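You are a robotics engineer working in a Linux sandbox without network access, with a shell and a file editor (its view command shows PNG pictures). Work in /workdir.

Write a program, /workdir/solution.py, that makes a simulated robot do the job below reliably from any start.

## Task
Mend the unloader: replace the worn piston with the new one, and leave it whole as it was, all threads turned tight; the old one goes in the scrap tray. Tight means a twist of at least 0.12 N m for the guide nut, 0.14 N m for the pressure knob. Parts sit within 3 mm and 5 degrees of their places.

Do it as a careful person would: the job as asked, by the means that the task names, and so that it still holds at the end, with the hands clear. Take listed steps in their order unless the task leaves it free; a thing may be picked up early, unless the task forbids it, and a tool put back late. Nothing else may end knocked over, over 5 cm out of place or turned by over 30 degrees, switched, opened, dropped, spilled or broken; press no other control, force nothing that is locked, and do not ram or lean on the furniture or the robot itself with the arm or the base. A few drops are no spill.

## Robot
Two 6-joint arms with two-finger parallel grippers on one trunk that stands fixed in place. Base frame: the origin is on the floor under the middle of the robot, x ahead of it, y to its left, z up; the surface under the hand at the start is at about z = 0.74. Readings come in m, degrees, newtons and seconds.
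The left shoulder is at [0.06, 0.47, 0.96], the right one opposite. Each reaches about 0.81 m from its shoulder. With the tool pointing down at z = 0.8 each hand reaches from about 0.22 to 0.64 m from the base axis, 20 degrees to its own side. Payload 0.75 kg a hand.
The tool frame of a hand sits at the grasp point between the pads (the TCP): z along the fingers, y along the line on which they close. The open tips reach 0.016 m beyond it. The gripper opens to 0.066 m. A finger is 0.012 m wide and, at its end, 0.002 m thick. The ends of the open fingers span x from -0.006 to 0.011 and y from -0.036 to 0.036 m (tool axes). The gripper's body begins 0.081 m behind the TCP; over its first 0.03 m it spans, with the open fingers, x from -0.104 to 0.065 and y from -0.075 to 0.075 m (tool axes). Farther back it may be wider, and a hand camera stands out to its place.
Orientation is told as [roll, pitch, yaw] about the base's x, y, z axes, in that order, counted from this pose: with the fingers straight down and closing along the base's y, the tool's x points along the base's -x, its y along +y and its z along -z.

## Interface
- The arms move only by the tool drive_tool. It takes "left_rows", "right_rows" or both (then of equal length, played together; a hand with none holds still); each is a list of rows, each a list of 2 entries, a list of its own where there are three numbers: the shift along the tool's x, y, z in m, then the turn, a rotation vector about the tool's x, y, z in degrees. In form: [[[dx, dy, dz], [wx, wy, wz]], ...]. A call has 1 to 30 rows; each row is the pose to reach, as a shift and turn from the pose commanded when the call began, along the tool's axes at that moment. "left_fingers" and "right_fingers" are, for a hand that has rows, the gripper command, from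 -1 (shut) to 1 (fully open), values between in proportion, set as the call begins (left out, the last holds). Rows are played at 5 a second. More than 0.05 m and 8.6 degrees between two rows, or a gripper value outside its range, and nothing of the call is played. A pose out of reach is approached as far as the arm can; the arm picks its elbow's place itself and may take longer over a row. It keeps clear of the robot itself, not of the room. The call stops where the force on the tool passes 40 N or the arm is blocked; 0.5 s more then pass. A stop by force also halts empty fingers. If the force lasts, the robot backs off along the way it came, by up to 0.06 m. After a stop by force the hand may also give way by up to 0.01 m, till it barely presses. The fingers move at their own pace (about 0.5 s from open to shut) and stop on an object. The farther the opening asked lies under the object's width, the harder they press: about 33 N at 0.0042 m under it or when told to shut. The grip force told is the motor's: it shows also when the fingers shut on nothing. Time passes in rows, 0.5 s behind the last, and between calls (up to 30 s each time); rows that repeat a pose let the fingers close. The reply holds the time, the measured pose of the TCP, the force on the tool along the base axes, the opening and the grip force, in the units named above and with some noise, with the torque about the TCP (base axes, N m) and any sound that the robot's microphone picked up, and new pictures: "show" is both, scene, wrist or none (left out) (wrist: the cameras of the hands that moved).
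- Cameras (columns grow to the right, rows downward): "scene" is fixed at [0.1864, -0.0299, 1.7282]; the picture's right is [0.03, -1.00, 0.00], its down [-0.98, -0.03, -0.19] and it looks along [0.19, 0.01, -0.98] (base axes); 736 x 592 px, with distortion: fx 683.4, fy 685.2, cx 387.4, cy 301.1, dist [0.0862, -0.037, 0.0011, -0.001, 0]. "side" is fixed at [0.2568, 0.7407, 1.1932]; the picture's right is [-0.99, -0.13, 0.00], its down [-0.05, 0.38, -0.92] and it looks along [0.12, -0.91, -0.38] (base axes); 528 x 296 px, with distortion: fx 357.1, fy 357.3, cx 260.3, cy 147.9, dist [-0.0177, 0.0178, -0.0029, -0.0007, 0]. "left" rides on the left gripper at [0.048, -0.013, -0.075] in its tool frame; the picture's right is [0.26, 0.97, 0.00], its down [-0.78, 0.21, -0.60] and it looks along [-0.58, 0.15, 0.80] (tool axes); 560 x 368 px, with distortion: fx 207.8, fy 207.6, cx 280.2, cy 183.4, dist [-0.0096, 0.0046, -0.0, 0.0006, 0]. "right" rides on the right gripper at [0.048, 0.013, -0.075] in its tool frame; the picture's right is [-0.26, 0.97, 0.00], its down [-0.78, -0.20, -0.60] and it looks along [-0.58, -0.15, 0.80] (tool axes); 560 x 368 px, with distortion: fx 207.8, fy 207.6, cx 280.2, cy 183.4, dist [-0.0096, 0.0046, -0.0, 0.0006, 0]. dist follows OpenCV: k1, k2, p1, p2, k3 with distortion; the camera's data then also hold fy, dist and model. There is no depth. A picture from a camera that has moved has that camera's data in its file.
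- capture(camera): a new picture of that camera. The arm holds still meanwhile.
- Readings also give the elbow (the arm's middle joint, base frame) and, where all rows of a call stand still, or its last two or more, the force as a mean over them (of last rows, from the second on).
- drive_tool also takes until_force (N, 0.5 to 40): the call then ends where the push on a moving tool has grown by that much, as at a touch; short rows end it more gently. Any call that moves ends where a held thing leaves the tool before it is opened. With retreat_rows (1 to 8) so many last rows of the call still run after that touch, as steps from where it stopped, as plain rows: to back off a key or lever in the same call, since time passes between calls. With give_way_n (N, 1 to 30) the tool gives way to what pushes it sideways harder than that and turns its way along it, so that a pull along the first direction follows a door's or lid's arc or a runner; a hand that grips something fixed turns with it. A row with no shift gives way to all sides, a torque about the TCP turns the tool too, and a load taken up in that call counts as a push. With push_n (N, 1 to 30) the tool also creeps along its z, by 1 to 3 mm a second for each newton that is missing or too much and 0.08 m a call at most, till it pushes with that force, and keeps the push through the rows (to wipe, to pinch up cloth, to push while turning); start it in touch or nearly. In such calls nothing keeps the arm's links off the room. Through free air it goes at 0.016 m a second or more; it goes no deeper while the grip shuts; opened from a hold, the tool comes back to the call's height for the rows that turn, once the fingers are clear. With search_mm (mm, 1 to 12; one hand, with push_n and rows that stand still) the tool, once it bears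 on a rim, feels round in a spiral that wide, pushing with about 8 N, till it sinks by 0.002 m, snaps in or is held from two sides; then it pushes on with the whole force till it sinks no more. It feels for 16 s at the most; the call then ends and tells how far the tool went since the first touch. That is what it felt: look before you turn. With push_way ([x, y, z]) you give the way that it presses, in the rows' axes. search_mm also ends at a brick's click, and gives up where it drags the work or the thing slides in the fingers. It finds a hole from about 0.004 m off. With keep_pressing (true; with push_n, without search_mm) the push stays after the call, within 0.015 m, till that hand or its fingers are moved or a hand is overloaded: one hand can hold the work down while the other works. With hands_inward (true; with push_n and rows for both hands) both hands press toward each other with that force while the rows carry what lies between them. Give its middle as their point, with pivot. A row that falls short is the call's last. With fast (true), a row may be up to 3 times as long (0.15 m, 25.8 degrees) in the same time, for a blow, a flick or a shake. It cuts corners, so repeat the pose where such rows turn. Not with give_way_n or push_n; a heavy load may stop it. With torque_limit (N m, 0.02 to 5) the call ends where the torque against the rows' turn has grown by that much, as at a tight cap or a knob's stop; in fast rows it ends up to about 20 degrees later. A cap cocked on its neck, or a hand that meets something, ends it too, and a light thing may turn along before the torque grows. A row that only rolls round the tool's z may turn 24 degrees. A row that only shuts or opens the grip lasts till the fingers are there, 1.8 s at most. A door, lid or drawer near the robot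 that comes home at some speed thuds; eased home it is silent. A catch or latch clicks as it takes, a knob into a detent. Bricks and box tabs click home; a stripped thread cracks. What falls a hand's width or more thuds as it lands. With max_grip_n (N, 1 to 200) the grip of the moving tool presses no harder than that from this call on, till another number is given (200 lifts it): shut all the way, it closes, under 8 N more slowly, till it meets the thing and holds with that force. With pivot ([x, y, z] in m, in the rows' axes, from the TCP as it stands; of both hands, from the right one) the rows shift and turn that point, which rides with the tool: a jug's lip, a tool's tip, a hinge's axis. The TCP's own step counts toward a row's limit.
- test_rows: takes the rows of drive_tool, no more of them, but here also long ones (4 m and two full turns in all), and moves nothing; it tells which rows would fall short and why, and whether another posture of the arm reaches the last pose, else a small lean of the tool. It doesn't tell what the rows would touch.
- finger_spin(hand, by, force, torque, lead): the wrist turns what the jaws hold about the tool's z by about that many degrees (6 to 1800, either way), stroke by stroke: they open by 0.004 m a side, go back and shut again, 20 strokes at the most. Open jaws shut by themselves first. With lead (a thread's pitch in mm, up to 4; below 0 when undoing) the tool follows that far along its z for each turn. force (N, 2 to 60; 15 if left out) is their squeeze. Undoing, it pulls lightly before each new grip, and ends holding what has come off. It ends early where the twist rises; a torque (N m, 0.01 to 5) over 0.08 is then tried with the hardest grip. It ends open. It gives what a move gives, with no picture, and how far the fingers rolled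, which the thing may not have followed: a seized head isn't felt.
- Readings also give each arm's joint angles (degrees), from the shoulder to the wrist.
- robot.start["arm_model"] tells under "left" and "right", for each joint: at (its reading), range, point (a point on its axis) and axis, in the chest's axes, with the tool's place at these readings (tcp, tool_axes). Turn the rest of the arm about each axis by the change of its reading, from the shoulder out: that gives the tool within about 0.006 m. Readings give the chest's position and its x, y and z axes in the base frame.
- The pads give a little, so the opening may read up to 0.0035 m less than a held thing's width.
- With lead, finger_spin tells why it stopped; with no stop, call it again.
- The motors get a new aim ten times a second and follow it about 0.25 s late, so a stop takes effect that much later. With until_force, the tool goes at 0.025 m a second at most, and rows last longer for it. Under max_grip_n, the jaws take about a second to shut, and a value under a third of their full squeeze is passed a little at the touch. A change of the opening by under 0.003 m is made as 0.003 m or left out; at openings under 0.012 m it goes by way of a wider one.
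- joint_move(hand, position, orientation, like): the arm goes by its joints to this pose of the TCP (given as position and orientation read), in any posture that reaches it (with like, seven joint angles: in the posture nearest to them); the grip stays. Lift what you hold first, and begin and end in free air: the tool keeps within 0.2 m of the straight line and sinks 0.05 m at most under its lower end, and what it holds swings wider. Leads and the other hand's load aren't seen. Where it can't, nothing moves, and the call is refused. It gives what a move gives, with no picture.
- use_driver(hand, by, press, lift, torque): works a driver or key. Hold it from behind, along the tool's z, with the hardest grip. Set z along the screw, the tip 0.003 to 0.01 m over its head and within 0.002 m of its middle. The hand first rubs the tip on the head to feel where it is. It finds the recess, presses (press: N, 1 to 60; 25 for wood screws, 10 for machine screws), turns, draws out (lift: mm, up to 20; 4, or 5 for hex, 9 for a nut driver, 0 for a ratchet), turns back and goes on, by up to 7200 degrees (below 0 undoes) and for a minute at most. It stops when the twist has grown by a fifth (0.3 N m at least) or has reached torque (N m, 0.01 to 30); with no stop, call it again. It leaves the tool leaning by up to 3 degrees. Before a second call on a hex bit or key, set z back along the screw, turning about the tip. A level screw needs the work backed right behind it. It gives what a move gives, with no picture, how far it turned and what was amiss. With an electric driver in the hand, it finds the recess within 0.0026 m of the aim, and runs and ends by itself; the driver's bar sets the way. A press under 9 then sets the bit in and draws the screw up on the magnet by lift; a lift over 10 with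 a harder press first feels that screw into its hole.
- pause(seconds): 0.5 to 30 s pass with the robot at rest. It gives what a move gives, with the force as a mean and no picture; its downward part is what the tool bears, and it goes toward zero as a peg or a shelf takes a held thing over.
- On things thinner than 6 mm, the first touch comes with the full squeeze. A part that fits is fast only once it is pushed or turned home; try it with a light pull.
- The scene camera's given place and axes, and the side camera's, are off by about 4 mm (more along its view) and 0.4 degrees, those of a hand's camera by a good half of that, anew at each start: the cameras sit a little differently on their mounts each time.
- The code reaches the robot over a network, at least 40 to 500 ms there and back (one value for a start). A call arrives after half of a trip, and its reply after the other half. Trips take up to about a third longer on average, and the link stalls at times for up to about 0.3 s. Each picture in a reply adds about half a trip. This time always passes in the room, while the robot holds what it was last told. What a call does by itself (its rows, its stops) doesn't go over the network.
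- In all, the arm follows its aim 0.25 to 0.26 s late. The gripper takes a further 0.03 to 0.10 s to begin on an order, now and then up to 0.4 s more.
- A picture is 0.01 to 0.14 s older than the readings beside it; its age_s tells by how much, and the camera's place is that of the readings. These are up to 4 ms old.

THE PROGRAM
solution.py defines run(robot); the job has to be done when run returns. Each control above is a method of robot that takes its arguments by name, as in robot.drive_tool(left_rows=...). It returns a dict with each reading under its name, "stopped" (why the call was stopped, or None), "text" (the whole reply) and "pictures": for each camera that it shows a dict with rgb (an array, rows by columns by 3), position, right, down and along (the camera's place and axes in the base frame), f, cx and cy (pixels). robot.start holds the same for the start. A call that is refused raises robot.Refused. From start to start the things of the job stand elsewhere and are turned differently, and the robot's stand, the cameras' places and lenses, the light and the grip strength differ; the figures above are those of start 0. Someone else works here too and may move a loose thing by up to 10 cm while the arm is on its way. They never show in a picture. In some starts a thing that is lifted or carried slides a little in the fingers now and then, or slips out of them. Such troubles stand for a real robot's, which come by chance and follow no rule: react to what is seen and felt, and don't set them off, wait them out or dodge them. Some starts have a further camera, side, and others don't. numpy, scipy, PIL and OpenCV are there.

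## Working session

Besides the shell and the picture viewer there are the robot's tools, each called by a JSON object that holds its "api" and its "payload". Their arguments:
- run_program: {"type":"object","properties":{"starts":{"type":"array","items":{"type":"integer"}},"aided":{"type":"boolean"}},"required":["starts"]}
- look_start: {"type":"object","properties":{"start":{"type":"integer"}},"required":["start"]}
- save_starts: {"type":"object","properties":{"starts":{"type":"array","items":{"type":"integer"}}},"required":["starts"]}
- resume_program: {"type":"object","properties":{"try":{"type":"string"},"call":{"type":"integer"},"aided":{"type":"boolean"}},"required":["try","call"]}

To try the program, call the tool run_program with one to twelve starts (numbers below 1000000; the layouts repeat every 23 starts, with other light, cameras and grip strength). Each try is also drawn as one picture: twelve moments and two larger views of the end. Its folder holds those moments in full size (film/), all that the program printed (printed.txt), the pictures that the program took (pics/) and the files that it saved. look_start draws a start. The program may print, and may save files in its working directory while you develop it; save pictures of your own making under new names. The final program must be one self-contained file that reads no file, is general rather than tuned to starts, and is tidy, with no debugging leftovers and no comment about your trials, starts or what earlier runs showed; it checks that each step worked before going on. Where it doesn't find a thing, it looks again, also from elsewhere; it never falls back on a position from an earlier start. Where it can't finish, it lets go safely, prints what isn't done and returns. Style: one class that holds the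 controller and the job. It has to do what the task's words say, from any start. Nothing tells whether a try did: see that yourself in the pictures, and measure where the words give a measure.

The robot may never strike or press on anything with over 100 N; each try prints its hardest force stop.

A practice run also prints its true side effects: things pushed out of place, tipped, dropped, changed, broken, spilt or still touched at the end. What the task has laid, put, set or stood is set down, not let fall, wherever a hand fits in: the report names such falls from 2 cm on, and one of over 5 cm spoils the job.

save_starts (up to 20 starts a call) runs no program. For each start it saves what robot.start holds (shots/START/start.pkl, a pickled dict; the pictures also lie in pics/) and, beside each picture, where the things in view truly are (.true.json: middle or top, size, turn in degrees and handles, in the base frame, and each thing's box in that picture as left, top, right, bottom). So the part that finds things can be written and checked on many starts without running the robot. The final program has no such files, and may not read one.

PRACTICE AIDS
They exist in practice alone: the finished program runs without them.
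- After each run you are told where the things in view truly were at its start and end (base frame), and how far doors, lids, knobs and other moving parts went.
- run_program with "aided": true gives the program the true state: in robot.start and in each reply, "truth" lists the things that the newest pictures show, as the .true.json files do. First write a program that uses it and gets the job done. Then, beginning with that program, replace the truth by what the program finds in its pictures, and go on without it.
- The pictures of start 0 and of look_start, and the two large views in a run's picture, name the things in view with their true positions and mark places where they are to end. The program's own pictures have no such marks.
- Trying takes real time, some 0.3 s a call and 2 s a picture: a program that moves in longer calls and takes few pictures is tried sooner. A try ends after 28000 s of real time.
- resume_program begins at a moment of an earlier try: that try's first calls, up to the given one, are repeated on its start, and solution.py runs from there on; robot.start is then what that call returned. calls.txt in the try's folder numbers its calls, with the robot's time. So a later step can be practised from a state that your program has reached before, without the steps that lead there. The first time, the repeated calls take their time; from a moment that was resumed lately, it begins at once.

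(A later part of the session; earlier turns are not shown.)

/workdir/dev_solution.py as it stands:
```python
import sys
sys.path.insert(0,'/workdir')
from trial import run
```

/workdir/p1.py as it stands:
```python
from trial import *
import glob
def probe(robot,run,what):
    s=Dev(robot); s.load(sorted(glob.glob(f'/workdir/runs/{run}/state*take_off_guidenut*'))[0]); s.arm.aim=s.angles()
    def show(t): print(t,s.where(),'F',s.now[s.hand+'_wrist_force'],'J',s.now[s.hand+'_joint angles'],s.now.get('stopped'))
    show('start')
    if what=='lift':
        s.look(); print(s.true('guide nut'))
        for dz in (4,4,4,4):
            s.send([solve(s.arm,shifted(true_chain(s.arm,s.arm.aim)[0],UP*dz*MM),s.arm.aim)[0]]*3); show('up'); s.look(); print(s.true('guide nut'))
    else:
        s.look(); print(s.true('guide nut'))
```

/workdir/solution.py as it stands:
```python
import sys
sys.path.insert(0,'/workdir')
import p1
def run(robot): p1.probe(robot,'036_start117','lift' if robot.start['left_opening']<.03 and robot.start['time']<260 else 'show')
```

```bash
cd /workdir && sed -n 1010,1482p main.py
```

```text
        return None

    def can_stand(self, hand, tool, opening, leeway):
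        """Whether the hand gets down to the pose tool without meeting anything, the robot's trunk included."""
        points = hand_points(opening)
        tips = points[:, 2] > -10 * MM
        return (carry(tool, points)[:, 0].min() > 0.155 and carry(tool, -UP * 0.17)[0] > 0.24
                and room(tool, points[~tips], leeway.heights) > leeway.over
                and room(tool, points[tips], leeway.heights) > -3 * MM
                and reaches(self.arms[hand], tool) and reaches(self.arms[hand], at_height(tool, HOVER)))

    def spots(self, part, place, hand, lean, taker):
        """Spots for the part, best first. On the table the hand taker has to reach them, too."""
        if place == "valve":
            return [self.valve[:3, 3] + UP * part.loose]
        if place == "tray":
            within = np.abs(carry(inv(self.tray), GRID)[..., :2])
            score, allowed = -norm(within, axis=2), (within < [0.038, 0.053]).all(2)
        else:
            clear = depth(self.bare & (relief(self.things(part)) == 0)) - part.radius
            away = distances(self.valve[:3, 3])
            score = np.minimum(clear, 0.05) - 0.15 * away - 0.1 * (0.38 - GRID[..., 0]).clip(0) - self.shunned
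            allowed = (clear > 0.015) & (away > 0.095) & (away < 0.26) & (GRID[..., 0] > 0.24)
            allowed &= self.within_reach(taker, LEANS[1])
        allowed &= self.within_reach(hand, lean if lean in LEANS else 0.0)
        return [spot + UP * TRAY_FLOOR * (place == "tray") for spot in peaks(np.where(allowed, score, -1), -1, 24, 0.025)]

    def within_reach(self, hand, lean):
        arm = self.arms[hand]
        if lean not in arm.ranges:
            yaw = bearing(arm, self.valve[:3, 3])
            poses = {radius: at_height(pointing(arm.points[1] + spin(UP * yaw)[:, 0] * radius, yaw, lean), HOVER)
                     for radius in np.arange(0.72, 0.4, -0.01)}
            arm.ranges[lean] = next((radius for radius, pose in poses.items() if reaches(arm, pose)), 0)
        return distances(arm.points[1]) < arm.ranges[lean] - 3 * MM

    def pick(self, part, move):
        if norm(gap(move.grasp, self.pose())[:2]) > (move.opening - move.girth) / 4:
            self.travel(self.hover(part, move), move.opening)
        self.travel(move.grasp, move.opening)
        self.settle(move.grasp, 0.8 * MM)
        self.shut_on(part, move, part.squeeze)
        tool, fitted = self.pose(), part.place == "valve"
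        self.held, self.taken, self.hold, self.grip = part, move, gripped(tool, part.pose), self.opening()
        part.place, self.dangle = "hand", 0.0
        if not fitted:
            self.check_hold(resting=True)
        elif part.run and not self.comes_free(tool):
            self.held, part.place, part.turned = None, "valve", 100 * DEG
            self.set_fingers(move.opening)
            raise LookupError(f"the {part.name} is still on its thread")
        move.hold = self.hold
        self.lift(tool)

    def comes_free(self, tool):
        """Whether the held part follows a light pull upwards from the pose tool."""
        for pull in (8, 15):
            self.move(shifted(tool, UP * pull * MM), free=False)
            if self.pose()[2, 3] > tool[2, 3] + 3.5 * MM:
                return True
        self.move(tool, free=False)
        return False

    def shut_on(self, part, move, squeeze):
        self.set_fingers(0, squeeze)
        if not -6 * MM < self.opening() - move.girth < 2.5 * MM:
            self.set_fingers(move.opening)
            part.place = "lost"
            raise LookupError(f"the fingers did not shut on the {part.name}")

    def lift(self, tool=None):
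        """Raises the held part straight up, till it is seen to be clear of what is under it."""
        part, tool = self.held, self.pose() if tool is None else tool
        floor = self.stack_top() if self.over_valve(tool @ self.hold) else TABLE + 0.022
        for attempt in range(4):
            lowest = carry(self.pose() @ self.hold, part.corners)[:, 2].min() - self.dangle
            if lowest < floor + 3 * MM:
                self.move(at_height(tool, self.pose()[2, 3] + floor + 8 * MM - lowest), 0.007, free=False)
            elif attempt:
                return
            self.check_hold()

    def over_valve(self, pose):
        return norm(gap(self.valve, pose)[:2]) < 0.025

    def put(self, part, move):
        """Leaves the held part as planned. One that won't go on the valve stays in the hand, clear of it."""
        if move.place != "valve":
            self.set_down(part, move.pose, move.place)
        elif not self.insert(part, move.pose):
            print(f"The {part.name} has to be taken anew.")
            return self.lift()
        part.pose, part.place, part.turned, part.missed, self.held = move.pose, move.place, 0.0, 0, None
        self.set_fingers(move.opening)
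        if move.place == "valve":
            self.shut_on(part, move, 15)
            self.set_fingers(move.opening)

    def set_down(self, part, pose, place):
        self.travel(shifted(pose @ inv(self.hold), UP * (0.045 + self.dangle)))
        self.check_hold()
        if place == "tray":
            self.check_tray(pose[:3, 3])
        tool = pose @ inv(self.hold)
        self.move(shifted(tool, UP * (10 * MM + self.dangle)), 0.015)
        if self.sink(tool) > 12 * MM + self.dangle:
            self.shun(pose[:3, 3], 0.06)
            raise LookupError(f"something is in the way of the {part.name}")
        pose[:2, 3] = (self.pose() @ self.hold)[:2, 3]

    def insert(self, part, pose):
        """Brings the part beside the valve, over it, and down into its place; where it meets a rim, it tries next
        to it. Returns whether the part went in. It gives up as soon as the part has slid in the fingers."""
        height = self.stack_top() - pose[2, 3]
        aside = gap(self.pose() @ self.hold, pose)[:3] * (1 - UP)
        for offset in (aside * min(1, (part.radius + 0.03) / (norm(aside) + MM)), 0):
            self.travel(shifted(pose @ inv(self.hold), offset + UP * (height + 12 * MM + self.dangle)))
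            self.check_hold()
            if self.has_slid():
                return False
        height += self.dangle
        for probe in PROBES:
            tool = shifted(pose @ inv(self.hold), probe)
            self.settle(shifted(tool, UP * (height + 6 * MM)), 0.6 * MM)
            height = self.sink(tool)
            if height < 5 * MM:
                return True
            self.move(shifted(tool, UP * (height + 6 * MM)))
            self.check_hold()
            if self.has_slid():
                break
        return False

    def has_slid(self):
        change = gap(self.hold, self.taken.hold)
        return norm(change[:3]) > 6 * MM or norm(change[3:]) > 6 * DEG

    def sink(self, tool):
        """Goes down to tool and a little farther, or till the part bears on something. Returns the height left."""
        height = self.pose()[2, 3] - tool[2, 3]
        for _ in range(12):
            before, aim = height, max(height - 11 * MM, -5 * MM)
            self.move(shifted(tool, UP * aim), 0.006, free=False)
            height = self.pose()[2, 3] - tool[2, 3]
            if height < 1.5 * MM or before - height < 0.3 * (before - aim):
                break
        return height

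    def stack_top(self):
        shapes = placed(VALVE, self.valve) + self.fitted_parts()
        return max(s.corners[:, 2].max() for s in shapes)

    # ------------------------------------------------------------ seeing

    def look(self, camera=None, without=None):
        """A new view; by default from the hand in use. Given a part, it knows what other things may hide it."""
        view = make_view(self.robot.capture(camera=camera or self.hand)["pictures"][camera or self.hand])
        if camera is None:
            view.angles = solve(self.arm, view.pose @ inv(self.arm.mount), self.angles(), chain)[0]
            view.pose, view.tool = camera_pose(self.arm, view.angles), true_chain(self.arm, view.angles)[0]
            view.cover = placed(finger_solids(self.opening(), "finger", 1.2, 50), inv(view.pose) @ view.tool)
        if without:
            view.cover += placed(self.things(without), inv(view.pose), False)
        return view

    def fitted_parts(self):
        return [s for part in self.parts if part.place == "valve"
                for s in placed(part.shape, part.pose, part is self.knob)]

    def part_solids(self, without=None):
        return [s for part in self.parts if part.place not in ("lost", "hand") and part is not without
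                for s in placed(part.shape, part.pose)]

    def things(self, without=None):
        """The solids of all known things that are not in the hand."""
        if self.valve is None:
            return []
        return placed(VALVE, self.valve) + placed(TRAY, self.tray) + self.part_solids(without)

    def heights(self, without=None, share=1.0, beside=4 * MM):
        """A map of what the hand has to clear. As long as a part is lost, it may be on top of the valve."""
        ground, things = np.where(self.ground > 0.05, self.ground, self.ground * share), self.things(without)
        if self.valve is not None and any(part.place == "lost" for part in self.parts):
            things += placed(KNOB, self.valve @ frame(UP * self.knob.loose))
        return cv2.dilate(np.maximum(ground, relief(things)), disc(beside))

    def survey(self):
        """Takes the hand away and maps the table with the scene camera."""
        self.park()
        self.scene = self.look("scene")
        if self.valve is None:
            valve, self.tray = self.sought(find_valve, "unloader"), self.sought(find_tray, "scrap tray")
            self.valve, self.first, self.worker = valve, self.scene, self.nearest_hand(valve[:3, 3])
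            for part in self.parts:
                part.pose = valve @ frame(UP * part.seat)
        else:
            self.tray = self.sought(find_tray, "scrap tray")
        self.bare = bare_table(self.scene, self.valve)
        self.strange = ~self.bare & ~grown(hidden(self.scene, self.things()), 5 * MM)
        bulky = grown(depth(self.strange) > 5 * MM, 6 * MM) & self.strange
        self.ground = np.clip(1.5 * depth(bulky), 0.04, 0.27).astype(np.float32) * bulky

    def sought(self, finder, name):
        """What finder makes of the scene picture, or else of a new one, or of another camera's."""
        found = finder(self.scene)
        for camera in ("scene", "side", *HANDS):
            if found is None and camera in self.robot.start["pictures"]:
                found = finder(self.look(camera))
        if found is None:
            raise RuntimeError(f"the {name} is not to be seen")
        return found

    def search(self, part):
        """Finds a part: by the scene picture, or back on the valve, or all round where it was last."""
        if part is self.worn and self.tray_is_filled():
            part.place, part.pose = "tray", self.tray
            return
        known = self.part_solids() + placed(KNOB, self.valve @ frame(UP * self.knob.seat))
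        spots = fresh_spots(self.scene, self.first, part, known)
        if part is self.new:
            likely = piston_spots(self.scene, self.strange)
            spots = likely[:1] + spots + likely[1:]
        if any(self.examine(part, spot) for spot in spots):
            return
        part.missed += 1
        if self.over_valve(part.pose) and self.knob.place != "valve" and part.missed % 2:
            part.place, part.pose = "valve", upright(self.valve[:3, 3] + UP * part.loose, heading(part.pose))
            return
        if spots and self.make_room(spots[0], part):
            raise LookupError(f"the {part.name} may have been hidden")
        around = [np.r_[part.pose[:2, 3], TABLE] + spin(UP * 2 * np.pi * k / count) @ [radius, 0, 0]
                  for radius, count in ((0, 1), (0.06, 6), (0.12, 12)) for k in range(count)]
        if not any(self.examine(part, spot) for spot in around if read_map(grown(self.bare, 0.03), spot)):
            raise (LookupError if part.missed < 2 else RuntimeError)(f"the {part.name} is not to be found")

    def tray_is_filled(self):
        inside = (np.abs(carry(inv(self.tray), GRID)[..., :2]) < [0.055, 0.07]).all(2)
        yellow, rust = (overhead(self.scene, self.scene.tones[tone], 0.01) for tone in ("brass", "rust"))
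        return bool(regions(inside & (yellow < 0.42 * np.median(yellow[inside])) & (rust > 0), 5e-5))

    def examine(self, part, spot):
        """Whether the hand's camera finds the part, in whatever attitude, near spot."""
        self.use(self.worker if read_map(self.within_reach(self.worker, LEANS[3]), spot) else self.nearest_hand(spot))
        floors = np.unique(relief(self.things(part))[distances(spot) < 0.025].round(3))
        groups = [poses for floor in floors[floors < 0.01] for poses in attitudes(part, spot + UP * floor)]
        for turn, back in ((0, 35), (50, 0)) if groups else ():
            self.travel(self.cleared(self.vantage(spot, turn * DEG, back * MM, 100 * MM, 0), 0.066), 0.066)
            pose = recognise(self.look(without=part), part, groups, 0.036)
            if pose is not None and read_map(relief(self.things(part)), middle(part, pose)) < 0.01:
                part.pose, part.place = pose, "table"
                self.unmap(part)
                return True
        return False

    def unmap(self, part):
        """Takes the part out of the map of unexplained things."""
        covered = grown(hidden(self.scene, placed(part.shape, part.pose)), 8 * MM)
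        for region in regions(self.strange):
            if (region & covered).sum() > 0.4 * region.sum():
                covered |= region
        self.ground *= ~covered

    def locate(self, part):
        """Finds the part under the hand, where it was left."""
        spot = middle(part, part.pose) - UP * (part.height / 2 if on_end(part.pose) else part.radius)
        pose = recognise(self.look(without=part), part, attitudes(part, spot), 0.015)
        if pose is None:
            part.place = "lost"
            raise LookupError(f"the {part.name} is not where it was")
        part.pose = pose

    def check_hold(self, resting=False):
        """Measures how the part sits in the fingers. If it can't be made out, it is taken to dangle from them."""
        part, view = self.held, self.look(without=self.held)
        pose = view.tool @ self.hold
        if resting:
            found = fit(view, part.shape, pose, [1.5 * MM, 0.7 * MM, 0.3 * MM, 1e-5, 1e-5, 1e-5])
        else:
            found = fit_held(view, part, pose)
        if found.share > 0.45 and found.count > 15:
            self.hold, self.dangle = inv(view.tool) @ found.pose, 0.0
        elif not resting:
            self.dangle = min(part.height - part.pad + PAD, 0.035)
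        return found

    def check_tray(self, foot):
        view = self.look()
        points = carry(inv(view.pose), GRID[distances(foot) < 0.018] + UP * TRAY_FLOOR)
        cover = view.cover + placed(self.held.shape, inv(view.pose) @ view.tool @ self.hold)
        pixels = project(view, points[first_hit(cover, points) < 0])
        yellow = map_coordinates(view.tones["brass"], pixels.T[::-1], order=1, mode="nearest") > 0.2
        if len(yellow) > 10 and yellow.mean() < 0.8:
            raise LookupError("the tray is not where it was")

    def find_fingers(self, view):
        """Learns from the open fingers how the camera sits on the hand."""
        self.arm.aim = self.angles()
        self.arm.mount = view.pose = inv(self.reading()) @ view.pose
        shape, grid = finger_solids(self.opening(), "tip", 0, 14), np.arange(-8, 8.1, 0.5) * MM
        guesses = best_guesses(view, shape, [np.eye(4)], np.array([frame((a, b, 0)) for a in grid for b in grid]), 2)
        found = max((fit(view, shape, np.eye(4), ERROR_SPREAD[6:12], start=gap(guess, np.eye(4))) for guess in guesses),
                    key=lambda f: f.count)
        self.arm.fingers = (-found.x, whitener(found, 0.3 * MM, 0.2 * DEG))
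        recalibrate(self.arm, np.eye(4))

    def calibrate(self):
        """Views the valve from several sides, till the arm's model foretells where it shows."""
        for turn, back, height, lean in VANTAGES:
            self.travel(self.vantage(self.valve[:3, 3], turn * DEG, back * MM, height * MM, lean * DEG), 0.066)
            miss = self.sight_valve()
            if len(self.arm.sightings) >= 5 and miss < 1.8 * MM:
                return
        if len(self.arm.sightings) < 4:
            raise RuntimeError(f"the {self.hand} camera does not make out the unloader")

    def vantage(self, point, turn, back, height, lean):
        """A pose that faces point; where that is too far, it leans out more and then stays back."""
        ahead = bearing(self.arm, point)
        way, across = spin(UP * ahead)[:, :2].T
        wanted = pointing(point + UP * height - spin(UP * turn) @ way * back, ahead + turn, lean)
        for step in range(40):
            extra = min(step * 5 * DEG, 30 * DEG - lean)
            pose = shifted(wanted, np.r_[-way * max(step - 6, 0) * 0.01, -across * extra])
            if reaches(self.arm, shifted(pose, way * 0.01)):
                break
        return pose

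    def sight_valve(self):
        """Adds a view of the valve to the arm's calibration. Returns by how much the model had missed it."""
        view, shape = self.look(), VALVE + placed(self.fitted_parts(), inv(self.valve))
        grid = np.linspace(-1, 1, 41) * (0.08 if self.arm.sightings else 0.2)
        pans = np.array([frame(axes=spin([a, b, 0])) for a in grid for b in grid])
        found = max((fit(view, shape, guess, [0.02] * 3 + [0.1] * 3)
                     for guess in best_guesses(view, shape, [self.valve], pans, 2)), key=lambda f: f.count)
        if found.count < 80 or found.share < 0.6:
            return np.inf
        self.arm.sightings.append((view.angles, inv(view.pose) @ found.pose, whitener(found, 0.3 * MM, 0.15 * DEG)))
        recalibrate(self.arm, self.valve)
        return norm(gap(found.pose, self.valve)[:3])

    # ------------------------------------------------------------ moving the hand that is in use

    @property
    def arm(self):
        return self.arms[self.hand]

    def use(self, hand):
        if hand != self.hand:
            self.park()
            self.hand = hand
        if not self.arm.sightings:
            self.calibrate()

    def park(self):
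        goal = pointing([0.28, np.sign(self.arm.points[1][1]) * 0.42, 1.05], 0)
        if norm(gap(goal, self.pose())[:3]) > 0.04:
            self.travel(goal)

    def opening(self):
        return self.now[self.hand + "_opening"]

    def reading(self):
        axes = Rotation.from_euler("xyz", self.now[self.hand + "_orientation"], degrees=True).as_matrix()
        return frame(self.now[self.hand + "_position"], axes @ DOWN)

    def angles(self):
        """The joint angles, made finer with the help of the pose that is read."""
        told = np.radians(self.now[self.hand + "_joint angles"])[JOINTS] * self.arm.signs
        pose, slope = chain(self.arm, told)
        weight = np.r_[[1 / (0.1 * MM)] * 3, [1 / (0.05 * DEG)] * 3]
        rows = np.r_[slope * weight[:, None], np.eye(6) / (0.06 * DEG)]
        return told + np.linalg.lstsq(rows, np.r_[gap(self.reading(), pose) * weight, np.zeros(6)], rcond=None)[0]

    def pose(self):
        return true_chain(self.arm, self.angles())[0]

    def travel(self, goal, opening=None):
        """Goes to goal over the top of whatever is in between."""
        start = self.pose()
        if norm(gap(goal, start)[:2]) < 0.012 and goal[:3, 2] @ start[:3, 2] > 0.97:
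            return self.move(goal, 0.02, opening=opening)
        points, heights = hand_points(max(opening or 0, self.opening())), self.heights()
        if self.held:
            points = np.r_[points, carry(self.hold, self.held.corners - UP * self.dangle)]
        path = self.route(start, goal, 0.01)
        along = np.array([norm(gap(pose, start)[:2]) for pose in path])
        least = np.array([pose[2, 3] + 0.012 - room(pose, points, np.maximum(heights, 0.064)) for pose in path])
        raised = []
        for pose in self.route(start, goal, 0.026):
            apart = np.abs(along - norm(gap(pose, start)[:2]))
            raised.append(at_height(pose, max(pose[2, 3], (least - (apart - 0.04).clip(0)).max())))
        if raised[0][2, 3] > start[2, 3] + 6 * MM:
            self.move(raised[0], 0.02)
        self.play(raised[1:], opening=opening)
        if raised[-1][2, 3] > goal[2, 3] + 3 * MM:
            if norm(gap(goal, self.pose())[:2]) > 3 * MM:
                self.move(raised[-1])
            self.move(goal, 0.02)

    def route(self, start, goal, pace):
        """The straight way. Where the tool has to turn far, it turns as it does when the joints run evenly."""
        if norm(gap(goal, start)[3:]) < 45 * DEG:
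            return [start] + line(start, goal, pace)
        halfway = true_chain(self.arm, (self.angles() + solve(self.arm, goal, self.arm.zero)[0]) / 2)[0]
        halfway[:3, 3] = (start[:3, 3] + goal[:3, 3]) / 2
        return [start] + line(start, halfway, pace) + line(halfway, goal, pace)

    def settle(self, goal, within):
        for _ in range(6):
            miss = gap(goal, self.pose())
            if norm(miss[:2]) < within and abs(miss[2]) < 1.6 * MM and norm(miss[3:]) < 0.7 * DEG:
                return
            self.move(goal)

    def move(self, goal, pace=0.03, free=True, opening=None):
        self.play(line(self.pose(), goal, pace), free, opening)

    def play(self, poses, free=True, opening=None):
        """Leads the joints through poses, aiming ahead of each by its friction. In free air the miss that
        is left at the end corrects the record of where the motors aim."""
        if len(poses) > 27:
            self.play(poses[:27], free, opening)
            return self.play(poses[27:], free)
        arm, before = self.arm, self.angles()
        angles, slack, aims = before, arm.aim - before, []
        for pose in poses:
            target = solve(arm, pose, angles)[0]
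            low, high = friction_band(arm, target)
            share = np.clip((target - angles) / (0.15 * DEG), -1, 1)
            slack = np.clip(slack, low, high)
            slack += np.abs(share) * (np.where(share > 0, high, low) - slack)
            angles = target
            aims.append(angles + slack)
        self.send(aims + [aims[-1]] * 2 + [angles], opening)
        if self.now["stopped"]:
            raise LookupError(f"the hand was stopped ({self.now['stopped']})")
        arm.doubt += (np.abs(angles - before)[1:5].max() / (10 * DEG)) ** 2 + 0.05
        if free:
            gain = arm.doubt / (arm.doubt + 1)
            arm.aim += gain * (self.angles() - angles)
            arm.doubt *= 1 - gain

    def set_fingers(self, opening, squeeze=200):
        self.send([self.arm.aim], opening, max_grip_n=squeeze)

    def roll(self, angle, **options):
        """Turns the last joint alone. Returns how far it went."""
        count, before = int(np.ceil(abs(angle) / (23.9 * DEG))), self.angles()[5]
        if count:
            rows = [[[0, 0, 0], [0, 0, angle / DEG * (k + 1) / count]] for k in range(count)]
            self.drive(rows, self.arm.aim + np.eye(6)[5] * angle, **options)
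        return self.angles()[5] - before

    def send(self, aims, opening=None, **options):
        origin = inv(chain(self.arm, self.arm.aim)[0])
        steps = [gap(origin @ chain(self.arm, aim)[0], np.eye(4)) for aim in aims]
        if opening is not None:
            options[self.hand + "_fingers"] = float(np.clip(opening / 0.033 - 1, -1, 1))
        self.drive([[step[:3].tolist(), np.degrees(step[3:]).tolist()] for step in steps], aims[-1], **options)

    def drive(self, rows, aim, **options):
        self.now = self.robot.drive_tool(**{self.hand + "_rows": rows}, **options)
        self.arm.aim = aim.copy()
        if self.now["stopped"]:
            self.arm.aim, self.arm.doubt = self.angles(), 1.0
        if self.held and self.opening() < self.grip - 4.5 * MM:
            part, self.held = self.held, None
            part.place, part.pose = "lost", self.pose() @ self.hold
            raise LookupError(f"the {part.name} slipped out of the fingers")


def run(robot):
    Mender(robot).mend()
```

```bash
cd /workdir && cat trial.py lab.py mklab.sh ed.py
```

```text
"""dev wrapper: logs, truth, state saving"""
import sys, pickle, time, functools, traceback, os
import numpy as np, cv2
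import main
from main import *
np.set_printoptions(precision=1,suppress=True,linewidth=220)
class Proxy:
    def __init__(s,robot,dev): s.r=robot; s.d=dev; s.start=robot.start; s.Refused=robot.Refused
    def __getattr__(s,name):
        f=getattr(s.r,name)
        def g(**k):
            try: r=f(**k)
            except s.Refused as e:
                s.d.log('REFUSED',e,str(k)[:300]); raise
            finally: s.d.n+=1
            if r.get('truth'): s.d.truth=r['truth']
            extra=[l for l in r['text'].split('\n') if l.strip() and not l.startswith(('left_','right_','time','chest','taken','left joints','right joints','stops so far'))]
            if extra: s.d.log('   >>',name,' | '.join(extra)[:230])
            return r
        return g
CONFIG=dict(drop=0.0,most=99,only='',seed=0)
class Dev(Mender):
    def __init__(s,robot):
        s.f=open('dev.txt','w',buffering=1); s.n=0; s.t0=time.time(); s.truth=robot.start.get('truth') or []; s.level=0; s.nv=0
        super().__init__(Proxy(robot,s))
        s.rng=np.random.default_rng(int(np.abs(robot.start['left_position']).sum()*1e4)+CONFIG['seed']); robot.start.setdefault('pictures',{}); [robot.start['pictures'].setdefault(k,None) for k in ('scene','left','right')]; s.fuse=None; s.dropped=set()
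    def pick(s,part,move):
        key=(part.name,s.new.place=='valve'); s.fuse=None
        if key not in s.dropped and len(s.dropped)<CONFIG['most'] and CONFIG['only'] in part.name and s.rng.random()<CONFIG['drop']:
            s.fuse=s.rng.uniform(.02,.24); s.key=key
        return super().pick(part,move)
    def play(s,poses,free=True,opening=None):
        if s.held and s.fuse is not None:
            at=s.pose()
            for k,p in enumerate(poses):
                s.fuse-=norm(gap(p,at)[:3]); at=p
                if s.fuse<0:
                    s.fuse=None; s.dropped.add(s.key); part=s.held
                    if not s.over_valve(p) and (p@s.hold)[2,3]>TABLE+.03: p=p@frame(axes=spin(np.r_[s.rng.normal(0,7*DEG,2),0]))
                    Mender.play(s,poses[:k]+line(poses[k-1] if k else s.pose(),p,.03),free,opening)
                    s.log('## DROP',part.name,'foot',s.rel((s.pose()@s.hold)[:3,3]))
                    s.set_fingers(part.width+.012); s.set_fingers(0); return
        return super().play(poses,free,opening)
    def log(s,*a): print(f'[{s.n} {s.now["time"]:.0f}s]'+' '*s.level,*a,file=s.f)
    def rel(s,p): return (np.array(p)-(s.valve[:3,3] if s.valve is not None else 0))*1000
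    def where(s):
        T=s.pose(); h=s.hand
        return 'tcp %s tilt %s yaw %.0f j6 %.0f el %.0f open %.1f/%.0fN Fz %.0f Mz %.2f'%(s.rel(T[:3,3]),np.degrees(T[:2,2]),np.degrees(heading(T)),s.now[h+'_joint angles'][6]*s.arm.signs[5],s.now[h+'_joint angles'][3],s.opening()*1000,s.now[h+'_grip_force'],s.now[h+'_wrist_force'][2],s.twist())
    def true(s,name):
        for t in s.truth:
            if 'centre' in t and name.split()[-1] in t['name'] and (name.split()[0] in t['name'] or 'piston' not in name) and 'collar' not in t['name']:
                return '%s yaw %s tilt %s z %s'%((np.array(t['centre'][:2])-s.v0)*1000,t['yaw'],t['tilt'],(np.array(t['foot_top_z'])-TABLE)*1000)
    def prepare(s):
        super().prepare()
    def survey(s):
        super().survey()
        if not hasattr(s,'v0'):
            k=[t for t in s.truth if t['name']=='pressure knob']; s.v0=np.array(k[0]['centre'][:2]) if k else s.valve[:2,3]
        s.log('survey tray',s.rel(s.tray[:3,3])[:2],'true',(s.true('scrap tray') or '')[:14],'; '.join(p.name[:4]+s.true(p.name) for p in s.parts if s.true(p.name) and p.place!='valve'))
    def look(s,camera=None,without=None):
        v=super().look(camera,without); s.nv+=1; s.last=v
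        d={k:x for k,x in vars(v).items() if k not in('tones','colour')}
        pickle.dump(dict(view=d,valve=s.valve,tray=s.tray,hand=s.hand,opening=s.opening(),truth=s.truth,parts=[(p.name,p.place,p.pose,s.hold) for p in s.parts]),open(f'view_{s.n:03d}.pkl','wb'))
        return v
    def save(s,name):
        d={k:v for k,v in s.__dict__.items() if k not in('robot','f','now','t0','last','rng','fuse','dropped')}
        pickle.dump(d,open(f'state_{s.n:03d}_{name}.pkl','wb'))
    def load(s,path):
        s.__dict__.update(pickle.load(open(path,'rb'))); s.level=0
        fresh=Mender(s.robot)
        for p,q in zip(s.parts,fresh.parts):
            for k,x in vars(q).items():
                if k not in ('place','pose','turned','missed') or not hasattr(p,k): setattr(p,k,x)
        for k,x in vars(fresh).items(): s.__dict__.setdefault(k,x)
def show(x):
    if isinstance(x,Record):
        if hasattr(x,'name'): return x.name
        if hasattr(x,'grasp'): return '%s lean %.0f>%.0f yaw %.0f %s %s'%(x.hand,np.degrees(np.arccos(-x.grasp[2,2])),np.degrees(x.lean),np.degrees(heading(x.grasp)),x.place,x.pose[:3,3]*1000)
        if hasattr(x,'share'): return 'fit n%d %.2f x%s'%(x.count,x.share,x.x*[1e3,1e3,1e3,57.3,57.3,57.3])
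    if isinstance(x,np.ndarray): return str(x[:3,3]*1000) if x.shape==(4,4) else str(x*1000)
    if isinstance(x,(float,np.floating)): return '%.4f'%x
    if isinstance(x,tuple): return '('+' '.join(show(y) for y in x)+')'
    return str(x)[:40]
def traced(name,before=False,saving=False):
    f=getattr(Dev,name)
    def g(s,*a,**k):
        if saving and s.level<=saving-1: s.save(name+'_'+(a[0].name.replace(' ','') if a else ''))
        if before: s.log('>',name,*[show(x) for x in a],'real %.0f'%(time.time()-s.t0))
        s.level+=1; n0=s.n
        try: r=f(s,*a,**k)
        except Exception as e: s.level-=1; s.log('!!',name,repr(e),s.where()); raise
        s.level-=1
        part=a[0] if a and isinstance(a[0],Record) and hasattr(a[0],'name') else s.held
        extra=''
        if name in('locate','check_hold','search','examine'):
            pose=s.pose()@s.hold if s.held else part.pose
            extra='est %s yaw %.0f tilt %.1f true %s'%(s.rel(pose[:3,3]),np.degrees(heading(pose)),np.degrees(np.arccos(min(1,pose[2,2]))),s.true(part.name))
        s.log(name,'(%d)'%(s.n-n0),'' if r is None else '= '+show(r),extra or s.where())
        return r
    setattr(Dev,name,g)
for n in ('take_off','fit_part','bring'): traced(n,True,1)
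for n in ('inspect',): traced(n,True,1)
for n in ('make_room','plan','pick','put','sink','locate','check_hold','search','examine','lift','sight_valve','regrip','tighten','screw_on','unscrew','check_tray','insert','settle','travel'): 
    if hasattr(Mender,n): traced(n)
def run(robot):
    s=Dev(robot)
    try: s.mend()
    except Exception: s.log(traceback.format_exc()); raise
    s.log('end real %.0f'%(time.time()-s.t0))
from trial import *
import trial
class Lab(Dev):
    fake=None
    def stack_top(s): return max(super().stack_top(),TABLE+(s.fake or 0))
    def pick(s,part,move):
        fuse=s.fuse; r=Mender.pick(s,part,move); s.log('pick',part.name,s.where()); return r
    def sink(s,tool):
        if s.fuse is not None and s.over_valve(s.pose()):
            s.fuse=-1; s.move(s.pose())
        return super().sink(tool)
def lab(robot,state,names,seed=0):
    s=Lab(robot); s.load(state); s.rng=np.random.default_rng(seed); s.key=None; res=[]
    s.survey(); dead=set()
    for name in names.split():
        part=getattr(s,name)
        if name in dead: continue
        s.fake={'new':0,'nut':.104,'spring':.104,'knob':.111}[name]; s.fuse=s.rng.uniform(.03,.26); s.save('lab_'+name)
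        try: s.bring(part,'valve')
        except LookupError as e: pass
        except RuntimeError as e: s.log('LAB pre',e); dead.add(name); continue
        s.fuse=None; s.fake=None; n=s.n
        try:
            s.set_fingers(.04) if not s.held else s.lift(); s.survey(); t=s.true(part.name); s.save('lost_'+name)
            s.persist(lambda: s.search(part) if part.place=='lost' else 0)
            if not standing(part.pose) or part.place=='valve' or part.pose[2,3]>TABLE+.002: s.persist(lambda: s.bring(part,'table'))
            s.survey(); res.append('%s from %s -> %s calls %d'%(name,t,s.true(part.name),s.n-n))
        except RuntimeError as e:
            res.append('%s from %s FAILED %s'%(name,t,e)); dead.add(name)
            if s.held: break
        s.log('LAB',res[-1])
    print('\n'.join(res))
#!/bin/bash
cat > /workdir/solution.py <<EOT
import sys
sys.path.insert(0,'/workdir')
import lab
def run(robot):
    lab.lab(robot,'/workdir/runs/$1','$2',$3)
EOT
class F:
    def __init__(s,p='main.py'): s.p=p; s.s=open(p).read()
    def rep(s,old,new):
        assert s.s.count(old)>=1,old
        s.s=s.s.replace(old,new)
    def between(s,a,b,new):
        i=s.s.index(a); j=s.s.index(b,i); s.s=s.s[:i]+new+s.s[j:]
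    def save(s): open(s.p,'w').write(s.s)
```

```bash
cd /workdir && cp main.py main_v4.py && cp dev_solution.py solution.py && python -c "import trial" && ls runs | tail -3
```

```text
037_start117
038_start117
039_start117
```

{"api": "run_program", "payload": {"starts": [146,147,154,156,159,160,138,141,143,145,148,152], "aided": true}}

```text
start 146: the program ran to its end; ended at 673 s after 332 calls; force stops 0; side effects: none; picture: runs/040_start146/film.png
truly, at the start (base frame, m): new piston middle [0.497, 0.045, 0.772], turned -107.0 degrees; pressure knob middle [0.44, -0.07, 0.825], turned -90.0 degrees; scrap tray top [0.371, 0.113, 0.744], turned -126.0 degrees; scrap tray middle [0.371, 0.113, 0.753], turned -126.0 degrees; piston collar middle [0.38, -0.235, 0.747], turned -90.0 degrees; brush strip middle [0.41, -0.412, 0.758], turned 0.0 degrees; brush strip middle [0.41, -0.462, 0.758], turned 0.0 degrees
truly, at the end (base frame, m): new piston middle [0.44, -0.07, 0.812], turned -70.0 degrees; pressure knob middle [0.44, -0.07, 0.825], turned 117.0 degrees; worn piston middle [0.357, 0.076, 0.776], turned -75.0 degrees; scrap tray top [0.371, 0.113, 0.744], turned -126.0 degrees; brush strip middle [0.41, -0.412, 0.758], turned 0.0 degrees; brush strip middle [0.41, -0.462, 0.758], turned 0.0 degrees; brush strip middle [0.41, -0.512, 0.758], turned 0.0 degrees; brush strip middle [0.41, -0.562, 0.758], turned 0.0 degrees; piston collar middle [0.38, -0.235, 0.747], turned -90.0 degrees; scrap tray middle [0.371, 0.113, 0.753], turned -126.0 degrees
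The unloader is mended.

start 147: the program ran to its end; ended at 555 s after 330 calls; force stops 0; side effects: none; picture: runs/040_start147/film.png
truly, at the start (base frame, m): new piston middle [0.298, -0.027, 0.772], turned 83.0 degrees; pressure knob middle [0.44, -0.07, 0.825], turned -90.0 degrees; scrap tray top [0.365, 0.103, 0.744], turned -87.0 degrees; scrap tray middle [0.365, 0.103, 0.753], turned -87.0 degrees; piston collar middle [0.38, -0.235, 0.747], turned -90.0 degrees; brush strip middle [0.41, -0.412, 0.758], turned 0.0 degrees
truly, at the end (base frame, m): new piston middle [0.44, -0.07, 0.812], turned 61.0 degrees; valve spring middle [0.326, -0.097, 0.756], turned -81.0 degrees; guide nut middle [0.44, -0.07, 0.811], turned 37.0 degrees; pressure knob middle [0.471, -0.2, 0.773], turned 90.0 degrees; worn piston middle [0.338, 0.066, 0.776], turned -79.0 degrees; scrap tray top [0.365, 0.103, 0.744], turned -87.0 degrees; brush strip middle [0.41, -0.412, 0.758], turned 0.0 degrees; brush strip middle [0.41, -0.462, 0.758], turned 0.0 degrees; brush strip middle [0.41, -0.512, 0.758], turned 0.0 degrees; brush strip middle [0.41, -0.562, 0.758], turned 0.0 degrees; piston collar middle [0.38, -0.235, 0.747], turned -90.0 degrees; scrap tray middle [0.365, 0.103, 0.753], turned -87.0 degrees
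Trouble: the fingers did not shut on the spring.
The new piston has to be taken anew.
Stopped: the fingers get no proper grip on the guide nut. Not done: fit the guide nut, fit the spring, fit the pressure knob, check the result.

start 154: the program ran to its end; ended at 629 s after 301 calls; force stops 0; side effects: none; picture: runs/040_start154/film.png
truly, at the start (base frame, m): new piston middle [0.431, 0.056, 0.772], turned -154.0 degrees; pressure knob middle [0.44, 0.13, 0.825], turned -90.0 degrees; scrap tray top [0.359, 0.281, 0.744], turned -68.0 degrees; scrap tray middle [0.359, 0.281, 0.753], turned -68.0 degrees; piston collar middle [0.38, -0.035, 0.747], turned -90.0 degrees; brush strip middle [0.41, -0.212, 0.758], turned 0.0 degrees; leaflet middle [0.701, 0.214, 0.873], turned -91.0 degrees; brush strip middle [0.41, -0.262, 0.758], turned 0.0 degrees; brush strip middle [0.41, -0.312, 0.758], turned 0.0 degrees; brush strip middle [0.41, -0.362, 0.758], turned 0.0 degrees
truly, at the end (base frame, m): new piston middle [0.44, 0.13, 0.812], turned -149.0 degrees; valve spring middle [0.44, 0.13, 0.835], turned -88.0 degrees; guide nut middle [0.44, 0.13, 0.811], turned 48.0 degrees; pressure knob middle [0.44, 0.13, 0.825], turned 103.0 degrees; worn piston middle [0.36, 0.28, 0.776], turned -81.0 degrees; scrap tray top [0.359, 0.281, 0.744], turned -68.0 degrees; brush strip middle [0.41, -0.362, 0.758], turned 0.0 degrees; brush strip middle [0.41, -0.312, 0.758], turned 0.0 degrees; scrap tray middle [0.359, 0.281, 0.753], turned -68.0 degrees; brush strip middle [0.41, -0.262, 0.758], turned 0.0 degrees; brush strip middle [0.41, -0.212, 0.758], turned 0.0 degrees
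The unloader is mended.

start 156: the program ran to its end; ended at 519 s after 288 calls; force stops 0; side effects: none; picture: runs/040_start156/film.png
truly, at the start (base frame, m): new piston middle [0.454, 0.001, 0.772], turned 120.0 degrees; pressure knob middle [0.44, 0.08, 0.825], turned -90.0 degrees; scrap tray top [0.422, 0.298, 0.744], turned -72.0 degrees; piston collar middle [0.38, -0.085, 0.747], turned -90.0 degrees; scrap tray middle [0.422, 0.298, 0.753], turned -72.0 degrees; leaflet middle [0.615, -0.023, 0.873], turned -90.0 degrees; brush strip middle [0.41, -0.262, 0.758], turned 0.0 degrees; brush strip middle [0.41, -0.312, 0.758], turned 0.0 degrees
truly, at the end (base frame, m): new piston middle [0.44, 0.08, 0.812], turned 125.0 degrees; valve spring middle [0.441, 0.079, 0.835], turned -91.0 degrees; guide nut middle [0.44, 0.08, 0.811], turned 42.0 degrees; pressure knob middle [0.44, 0.08, 0.825], turned 66.0 degrees; worn piston middle [0.424, 0.296, 0.776], turned -70.0 degrees; scrap tray top [0.422, 0.298, 0.744], turned -72.0 degrees; brush strip middle [0.41, -0.412, 0.758], turned 0.0 degrees; brush strip middle [0.41, -0.362, 0.758], turned 0.0 degrees; brush strip middle [0.41, -0.312, 0.758], turned 0.0 degrees; brush strip middle [0.41, -0.262, 0.758], turned 0.0 degrees; scrap tray middle [0.422, 0.298, 0.753], turned -72.0 degrees
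The unloader is mended.

start 159: the program ran to its end; ended at 487 s after 231 calls; force stops 0; side effects: none; picture: runs/040_start159/film.png
truly, at the start (base frame, m): new piston middle [0.357, 0.105, 0.772], turned -93.0 degrees; pressure knob middle [0.49, 0.08, 0.825], turned -90.0 degrees; scrap tray top [0.437, 0.274, 0.744], turned -91.0 degrees; scrap tray middle [0.437, 0.274, 0.753], turned -91.0 degrees; piston collar middle [0.43, -0.085, 0.747], turned -90.0 degrees; brush strip middle [0.46, -0.262, 0.758], turned 0.0 degrees; brush strip middle [0.46, -0.312, 0.758], turned 0.0 degrees
truly, at the end (base frame, m): new piston middle [0.357, 0.105, 0.772], turned -93.0 degrees; valve spring middle [0.491, 0.08, 0.835], turned -99.0 degrees; guide nut middle [0.49, 0.08, 0.811], turned -90.0 degrees; pressure knob middle [0.601, 0.3, 0.773], turned 125.0 degrees; worn piston middle [0.49, 0.08, 0.812], turned -89.0 degrees; scrap tray top [0.437, 0.274, 0.744], turned -91.0 degrees; brush strip middle [0.46, -0.412, 0.758], turned 0.0 degrees; brush strip middle [0.46, -0.362, 0.758], turned 0.0 degrees; brush strip middle [0.46, -0.312, 0.758], turned 0.0 degrees; scrap tray middle [0.437, 0.274, 0.753], turned -91.0 degrees; brush strip middle [0.46, -0.262, 0.758], turned 0.0 degrees
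Trouble: the fingers did not shut on the spring.
Trouble: the fingers did not shut on the spring.
Trouble: the spring may have been hidden.
Trouble: the fingers did not shut on the spring.
Stopped: row 5 steps farther than a row can; nothing moved. Not done: take off the spring, take off the guide nut, scrap the worn piston, fit the new piston, fit the guide nut, fit the spring, fit the pressure knob, check the result.

start 160: the program ran to its end; ended at 596 s after 326 calls; force stops 0; side effects: none; picture: runs/040_start160/film.png
truly, at the start (base frame, m): new piston middle [0.397, -0.166, 0.772], turned -76.0 degrees; pressure knob middle [0.44, -0.07, 0.825], turned -90.0 degrees; scrap tray top [0.455, 0.144, 0.744], turned -86.0 degrees; piston collar middle [0.38, -0.235, 0.747], turned -90.0 degrees; scrap tray middle [0.455, 0.144, 0.753], turned -86.0 degrees; brush strip middle [0.41, -0.412, 0.758], turned 0.0 degrees; brush strip middle [0.41, -0.462, 0.758], turned 0.0 degrees
truly, at the end (base frame, m): new piston middle [0.44, -0.07, 0.812], turned -71.0 degrees; pressure knob middle [0.44, -0.07, 0.825], turned 124.0 degrees; worn piston middle [0.424, 0.107, 0.776], turned -79.0 degrees; scrap tray top [0.455, 0.144, 0.744], turned -86.0 degrees; brush strip middle [0.41, -0.412, 0.758], turned 0.0 degrees; brush strip middle [0.41, -0.462, 0.758], turned 0.0 degrees; brush strip middle [0.41, -0.512, 0.758], turned 0.0 degrees; brush strip middle [0.41, -0.562, 0.758], turned 0.0 degrees; piston collar middle [0.38, -0.235, 0.747], turned -90.0 degrees; scrap tray middle [0.455, 0.144, 0.753], turned -86.0 degrees
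The unloader is mended.

start 138: the program ran to its end; ended at 636 s after 297 calls; force stops 0; side effects: none; picture: runs/040_start138/film.png
truly, at the start (base frame, m): new piston middle [0.332, -0.15, 0.772], turned -164.0 degrees; pressure knob middle [0.44, -0.07, 0.825], turned -90.0 degrees; scrap tray top [0.385, 0.146, 0.744], turned -81.0 degrees; scrap tray middle [0.385, 0.146, 0.753], turned -81.0 degrees; piston collar middle [0.38, -0.235, 0.747], turned -90.0 degrees; brush strip middle [0.41, -0.412, 0.758], turned 0.0 degrees; brush strip middle [0.41, -0.462, 0.758], turned 0.0 degrees; leaflet middle [0.699, -0.127, 0.873], turned -98.0 degrees; brush strip middle [0.41, -0.512, 0.758], turned 0.0 degrees
truly, at the end (base frame, m): new piston middle [0.44, -0.07, 0.812], turned -167.0 degrees; pressure knob middle [0.44, -0.07, 0.825], turned 112.0 degrees; worn piston middle [0.348, 0.104, 0.776], turned -74.0 degrees; scrap tray top [0.385, 0.146, 0.744], turned -81.0 degrees; brush strip middle [0.41, -0.412, 0.758], turned 0.0 degrees; brush strip middle [0.41, -0.462, 0.758], turned 0.0 degrees; brush strip middle [0.41, -0.512, 0.758], turned 0.0 degrees; brush strip middle [0.41, -0.562, 0.758], turned 0.0 degrees; piston collar middle [0.38, -0.235, 0.747], turned -90.0 degrees; scrap tray middle [0.385, 0.146, 0.753], turned -81.0 degrees
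The unloader is mended.

start 141: the program ran to its end; ended at 640 s after 350 calls; force stops 0; side effects: none; picture: runs/040_start141/film.png
truly, at the start (base frame, m): new piston middle [0.276, -0.168, 0.772], turned 15.0 degrees; pressure knob middle [0.44, -0.02, 0.825], turned -90.0 degrees; scrap tray top [0.375, 0.133, 0.744], turned -98.0 degrees; piston collar middle [0.38, -0.185, 0.747], turned -90.0 degrees; scrap tray middle [0.375, 0.133, 0.753], turned -98.0 degrees; brush strip middle [0.41, -0.362, 0.758], turned 0.0 degrees; brush strip middle [0.41, -0.412, 0.758], turned 0.0 degrees; leaflet middle [0.638, -0.08, 0.873], turned -93.0 degrees; brush strip middle [0.41, -0.462, 0.758], turned 0.0 degrees
truly, at the end (base frame, m): new piston middle [0.44, -0.02, 0.812], turned 12.0 degrees; pressure knob middle [0.44, -0.02, 0.825], turned 98.0 degrees; worn piston middle [0.357, 0.098, 0.776], turned -78.0 degrees; scrap tray top [0.375, 0.133, 0.744], turned -98.0 degrees; brush strip middle [0.41, -0.412, 0.758], turned 0.0 degrees; brush strip middle [0.41, -0.462, 0.758], turned 0.0 degrees; brush strip middle [0.41, -0.362, 0.758], turned 0.0 degrees; brush strip middle [0.41, -0.512, 0.758], turned 0.0 degrees; piston collar middle [0.38, -0.185, 0.747], turned -90.0 degrees; scrap tray middle [0.375, 0.133, 0.753], turned -98.0 degrees
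Trouble: the fingers came off the guide nut.
The unloader is mended.

start 143: the program ran to its end; ended at 723 s after 395 calls; force stops 0; side effects: none; picture: runs/040_start143/film.png
truly, at the start (base frame, m): new piston middle [0.303, -0.115, 0.772], turned 38.0 degrees; pressure knob middle [0.44, 0.03, 0.825], turned -90.0 degrees; scrap tray top [0.402, 0.218, 0.744], turned -119.0 degrees; piston collar middle [0.38, -0.135, 0.747], turned -90.0 degrees; scrap tray middle [0.402, 0.218, 0.753], turned -119.0 degrees; brush strip middle [0.41, -0.312, 0.758], turned 0.0 degrees; brush strip middle [0.41, -0.362, 0.758], turned 0.0 degrees; leaflet middle [0.649, -0.046, 0.873], turned -85.0 degrees
truly, at the end (base frame, m): new piston middle [0.44, 0.03, 0.812], turned 57.0 degrees; valve spring middle [0.441, 0.03, 0.835], turned -42.0 degrees; guide nut middle [0.44, 0.03, 0.811], turned 114.0 degrees; pressure knob middle [0.44, 0.03, 0.825], turned 112.0 degrees; worn piston middle [0.402, 0.219, 0.776], turned -77.0 degrees; scrap tray top [0.402, 0.218, 0.744], turned -119.0 degrees; brush strip middle [0.41, -0.412, 0.758], turned 0.0 degrees; brush strip middle [0.41, -0.462, 0.758], turned 0.0 degrees; brush strip middle [0.41, -0.362, 0.758], turned 0.0 degrees; brush strip middle [0.41, -0.312, 0.758], turned 0.0 degrees; scrap tray middle [0.402, 0.218, 0.753], turned -119.0 degrees; piston collar middle [0.38, -0.135, 0.747], turned -90.0 degrees
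Trouble: the spring slipped out of the fingers.
The unloader is mended.

start 145: the program ran to its end; ended at 604 s after 319 calls; force stops 0; side effects: none; picture: runs/040_start145/film.png
truly, at the start (base frame, m): new piston middle [0.39, 0.147, 0.772], turned -38.0 degrees; pressure knob middle [0.49, 0.08, 0.825], turned -90.0 degrees; scrap tray top [0.419, 0.246, 0.744], turned -89.0 degrees; piston collar middle [0.43, -0.085, 0.747], turned -90.0 degrees; brush strip middle [0.46, -0.262, 0.758], turned 0.0 degrees; brush strip middle [0.46, -0.312, 0.758], turned 0.0 degrees; scrap tray middle [0.419, 0.246, 0.753], turned -89.0 degrees; brush strip middle [0.46, -0.362, 0.758], turned 0.0 degrees; leaflet middle [0.7, 0.069, 0.873], turned -75.0 degrees
truly, at the end (base frame, m): new piston middle [0.49, 0.08, 0.812], turned -35.0 degrees; valve spring middle [0.489, 0.081, 0.835], turned -88.0 degrees; guide nut middle [0.49, 0.08, 0.811], turned -13.0 degrees; pressure knob middle [0.49, 0.08, 0.825], turned 97.0 degrees; worn piston middle [0.417, 0.245, 0.776], turned -80.0 degrees; scrap tray top [0.419, 0.246, 0.744], turned -89.0 degrees; brush strip middle [0.46, -0.412, 0.758], turned 0.0 degrees; brush strip middle [0.46, -0.362, 0.758], turned 0.0 degrees; brush strip middle [0.46, -0.312, 0.758], turned 0.0 degrees; brush strip middle [0.46, -0.262, 0.758], turned 0.0 degrees; scrap tray middle [0.419, 0.246, 0.753], turned -89.0 degrees
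The unloader is mended.

start 148: the program ran to its end; ended at 632 s after 315 calls; force stops 0; side effects: none; picture: runs/040_start148/film.png
truly, at the start (base frame, m): new piston middle [0.493, -0.006, 0.772], turned -130.0 degrees; pressure knob middle [0.49, 0.13, 0.825], turned -90.0 degrees; scrap tray top [0.359, 0.293, 0.744], turned -93.0 degrees; scrap tray middle [0.359, 0.293, 0.753], turned -93.0 degrees; piston collar middle [0.43, -0.035, 0.747], turned -90.0 degrees; brush strip middle [0.46, -0.212, 0.758], turned 0.0 degrees; brush strip middle [0.46, -0.262, 0.758], turned 0.0 degrees
truly, at the end (base frame, m): new piston middle [0.49, 0.13, 0.812], turned -121.0 degrees; guide nut middle [0.49, 0.13, 0.811], turned -8.0 degrees; pressure knob middle [0.49, 0.13, 0.825], turned 110.0 degrees; worn piston middle [0.359, 0.293, 0.776], turned -82.0 degrees; scrap tray top [0.359, 0.293, 0.744], turned -93.0 degrees; scrap tray middle [0.359, 0.293, 0.753], turned -93.0 degrees; brush strip middle [0.46, -0.362, 0.758], turned 0.0 degrees; brush strip middle [0.46, -0.312, 0.758], turned 0.0 degrees; brush strip middle [0.46, -0.262, 0.758], turned 0.0 degrees; brush strip middle [0.46, -0.212, 0.758], turned 0.0 degrees
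The unloader is mended.

start 152: the program ran to its end; ended at 600 s after 251 calls; force stops 0; side effects: none; picture: runs/040_start152/film.png
truly, at the start (base frame, m): new piston middle [0.284, -0.103, 0.772], turned 59.0 degrees; pressure knob middle [0.44, 0.08, 0.825], turned -90.0 degrees; scrap tray top [0.414, 0.28, 0.744], turned -88.0 degrees; piston collar middle [0.38, -0.085, 0.747], turned -90.0 degrees; brush strip middle [0.41, -0.262, 0.758], turned 0.0 degrees; brush strip middle [0.41, -0.312, 0.758], turned 0.0 degrees; brush strip middle [0.41, -0.362, 0.758], turned 0.0 degrees; scrap tray middle [0.414, 0.28, 0.753], turned -88.0 degrees; leaflet middle [0.659, 0.008, 0.873], turned -106.0 degrees; brush strip middle [0.41, -0.412, 0.758], turned 0.0 degrees
truly, at the end (base frame, m): new piston middle [0.284, -0.103, 0.772], turned 59.0 degrees; pressure knob middle [0.44, 0.08, 0.825], turned -90.0 degrees; scrap tray top [0.414, 0.28, 0.744], turned -88.0 degrees; brush strip middle [0.41, -0.412, 0.758], turned 0.0 degrees; brush strip middle [0.41, -0.362, 0.758], turned 0.0 degrees; brush strip middle [0.41, -0.312, 0.758], turned 0.0 degrees; brush strip middle [0.41, -0.262, 0.758], turned 0.0 degrees; scrap tray middle [0.414, 0.28, 0.753], turned -88.0 degrees
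Trouble: the new piston is not to be found.
Stopped: the new piston is not to be found. Not done: find the things, take off the pressure knob, take off the spring, take off the guide nut, scrap the worn piston, fit the new piston, fit the guide nut, fit the spring, fit the pressure knob, check the result.
```

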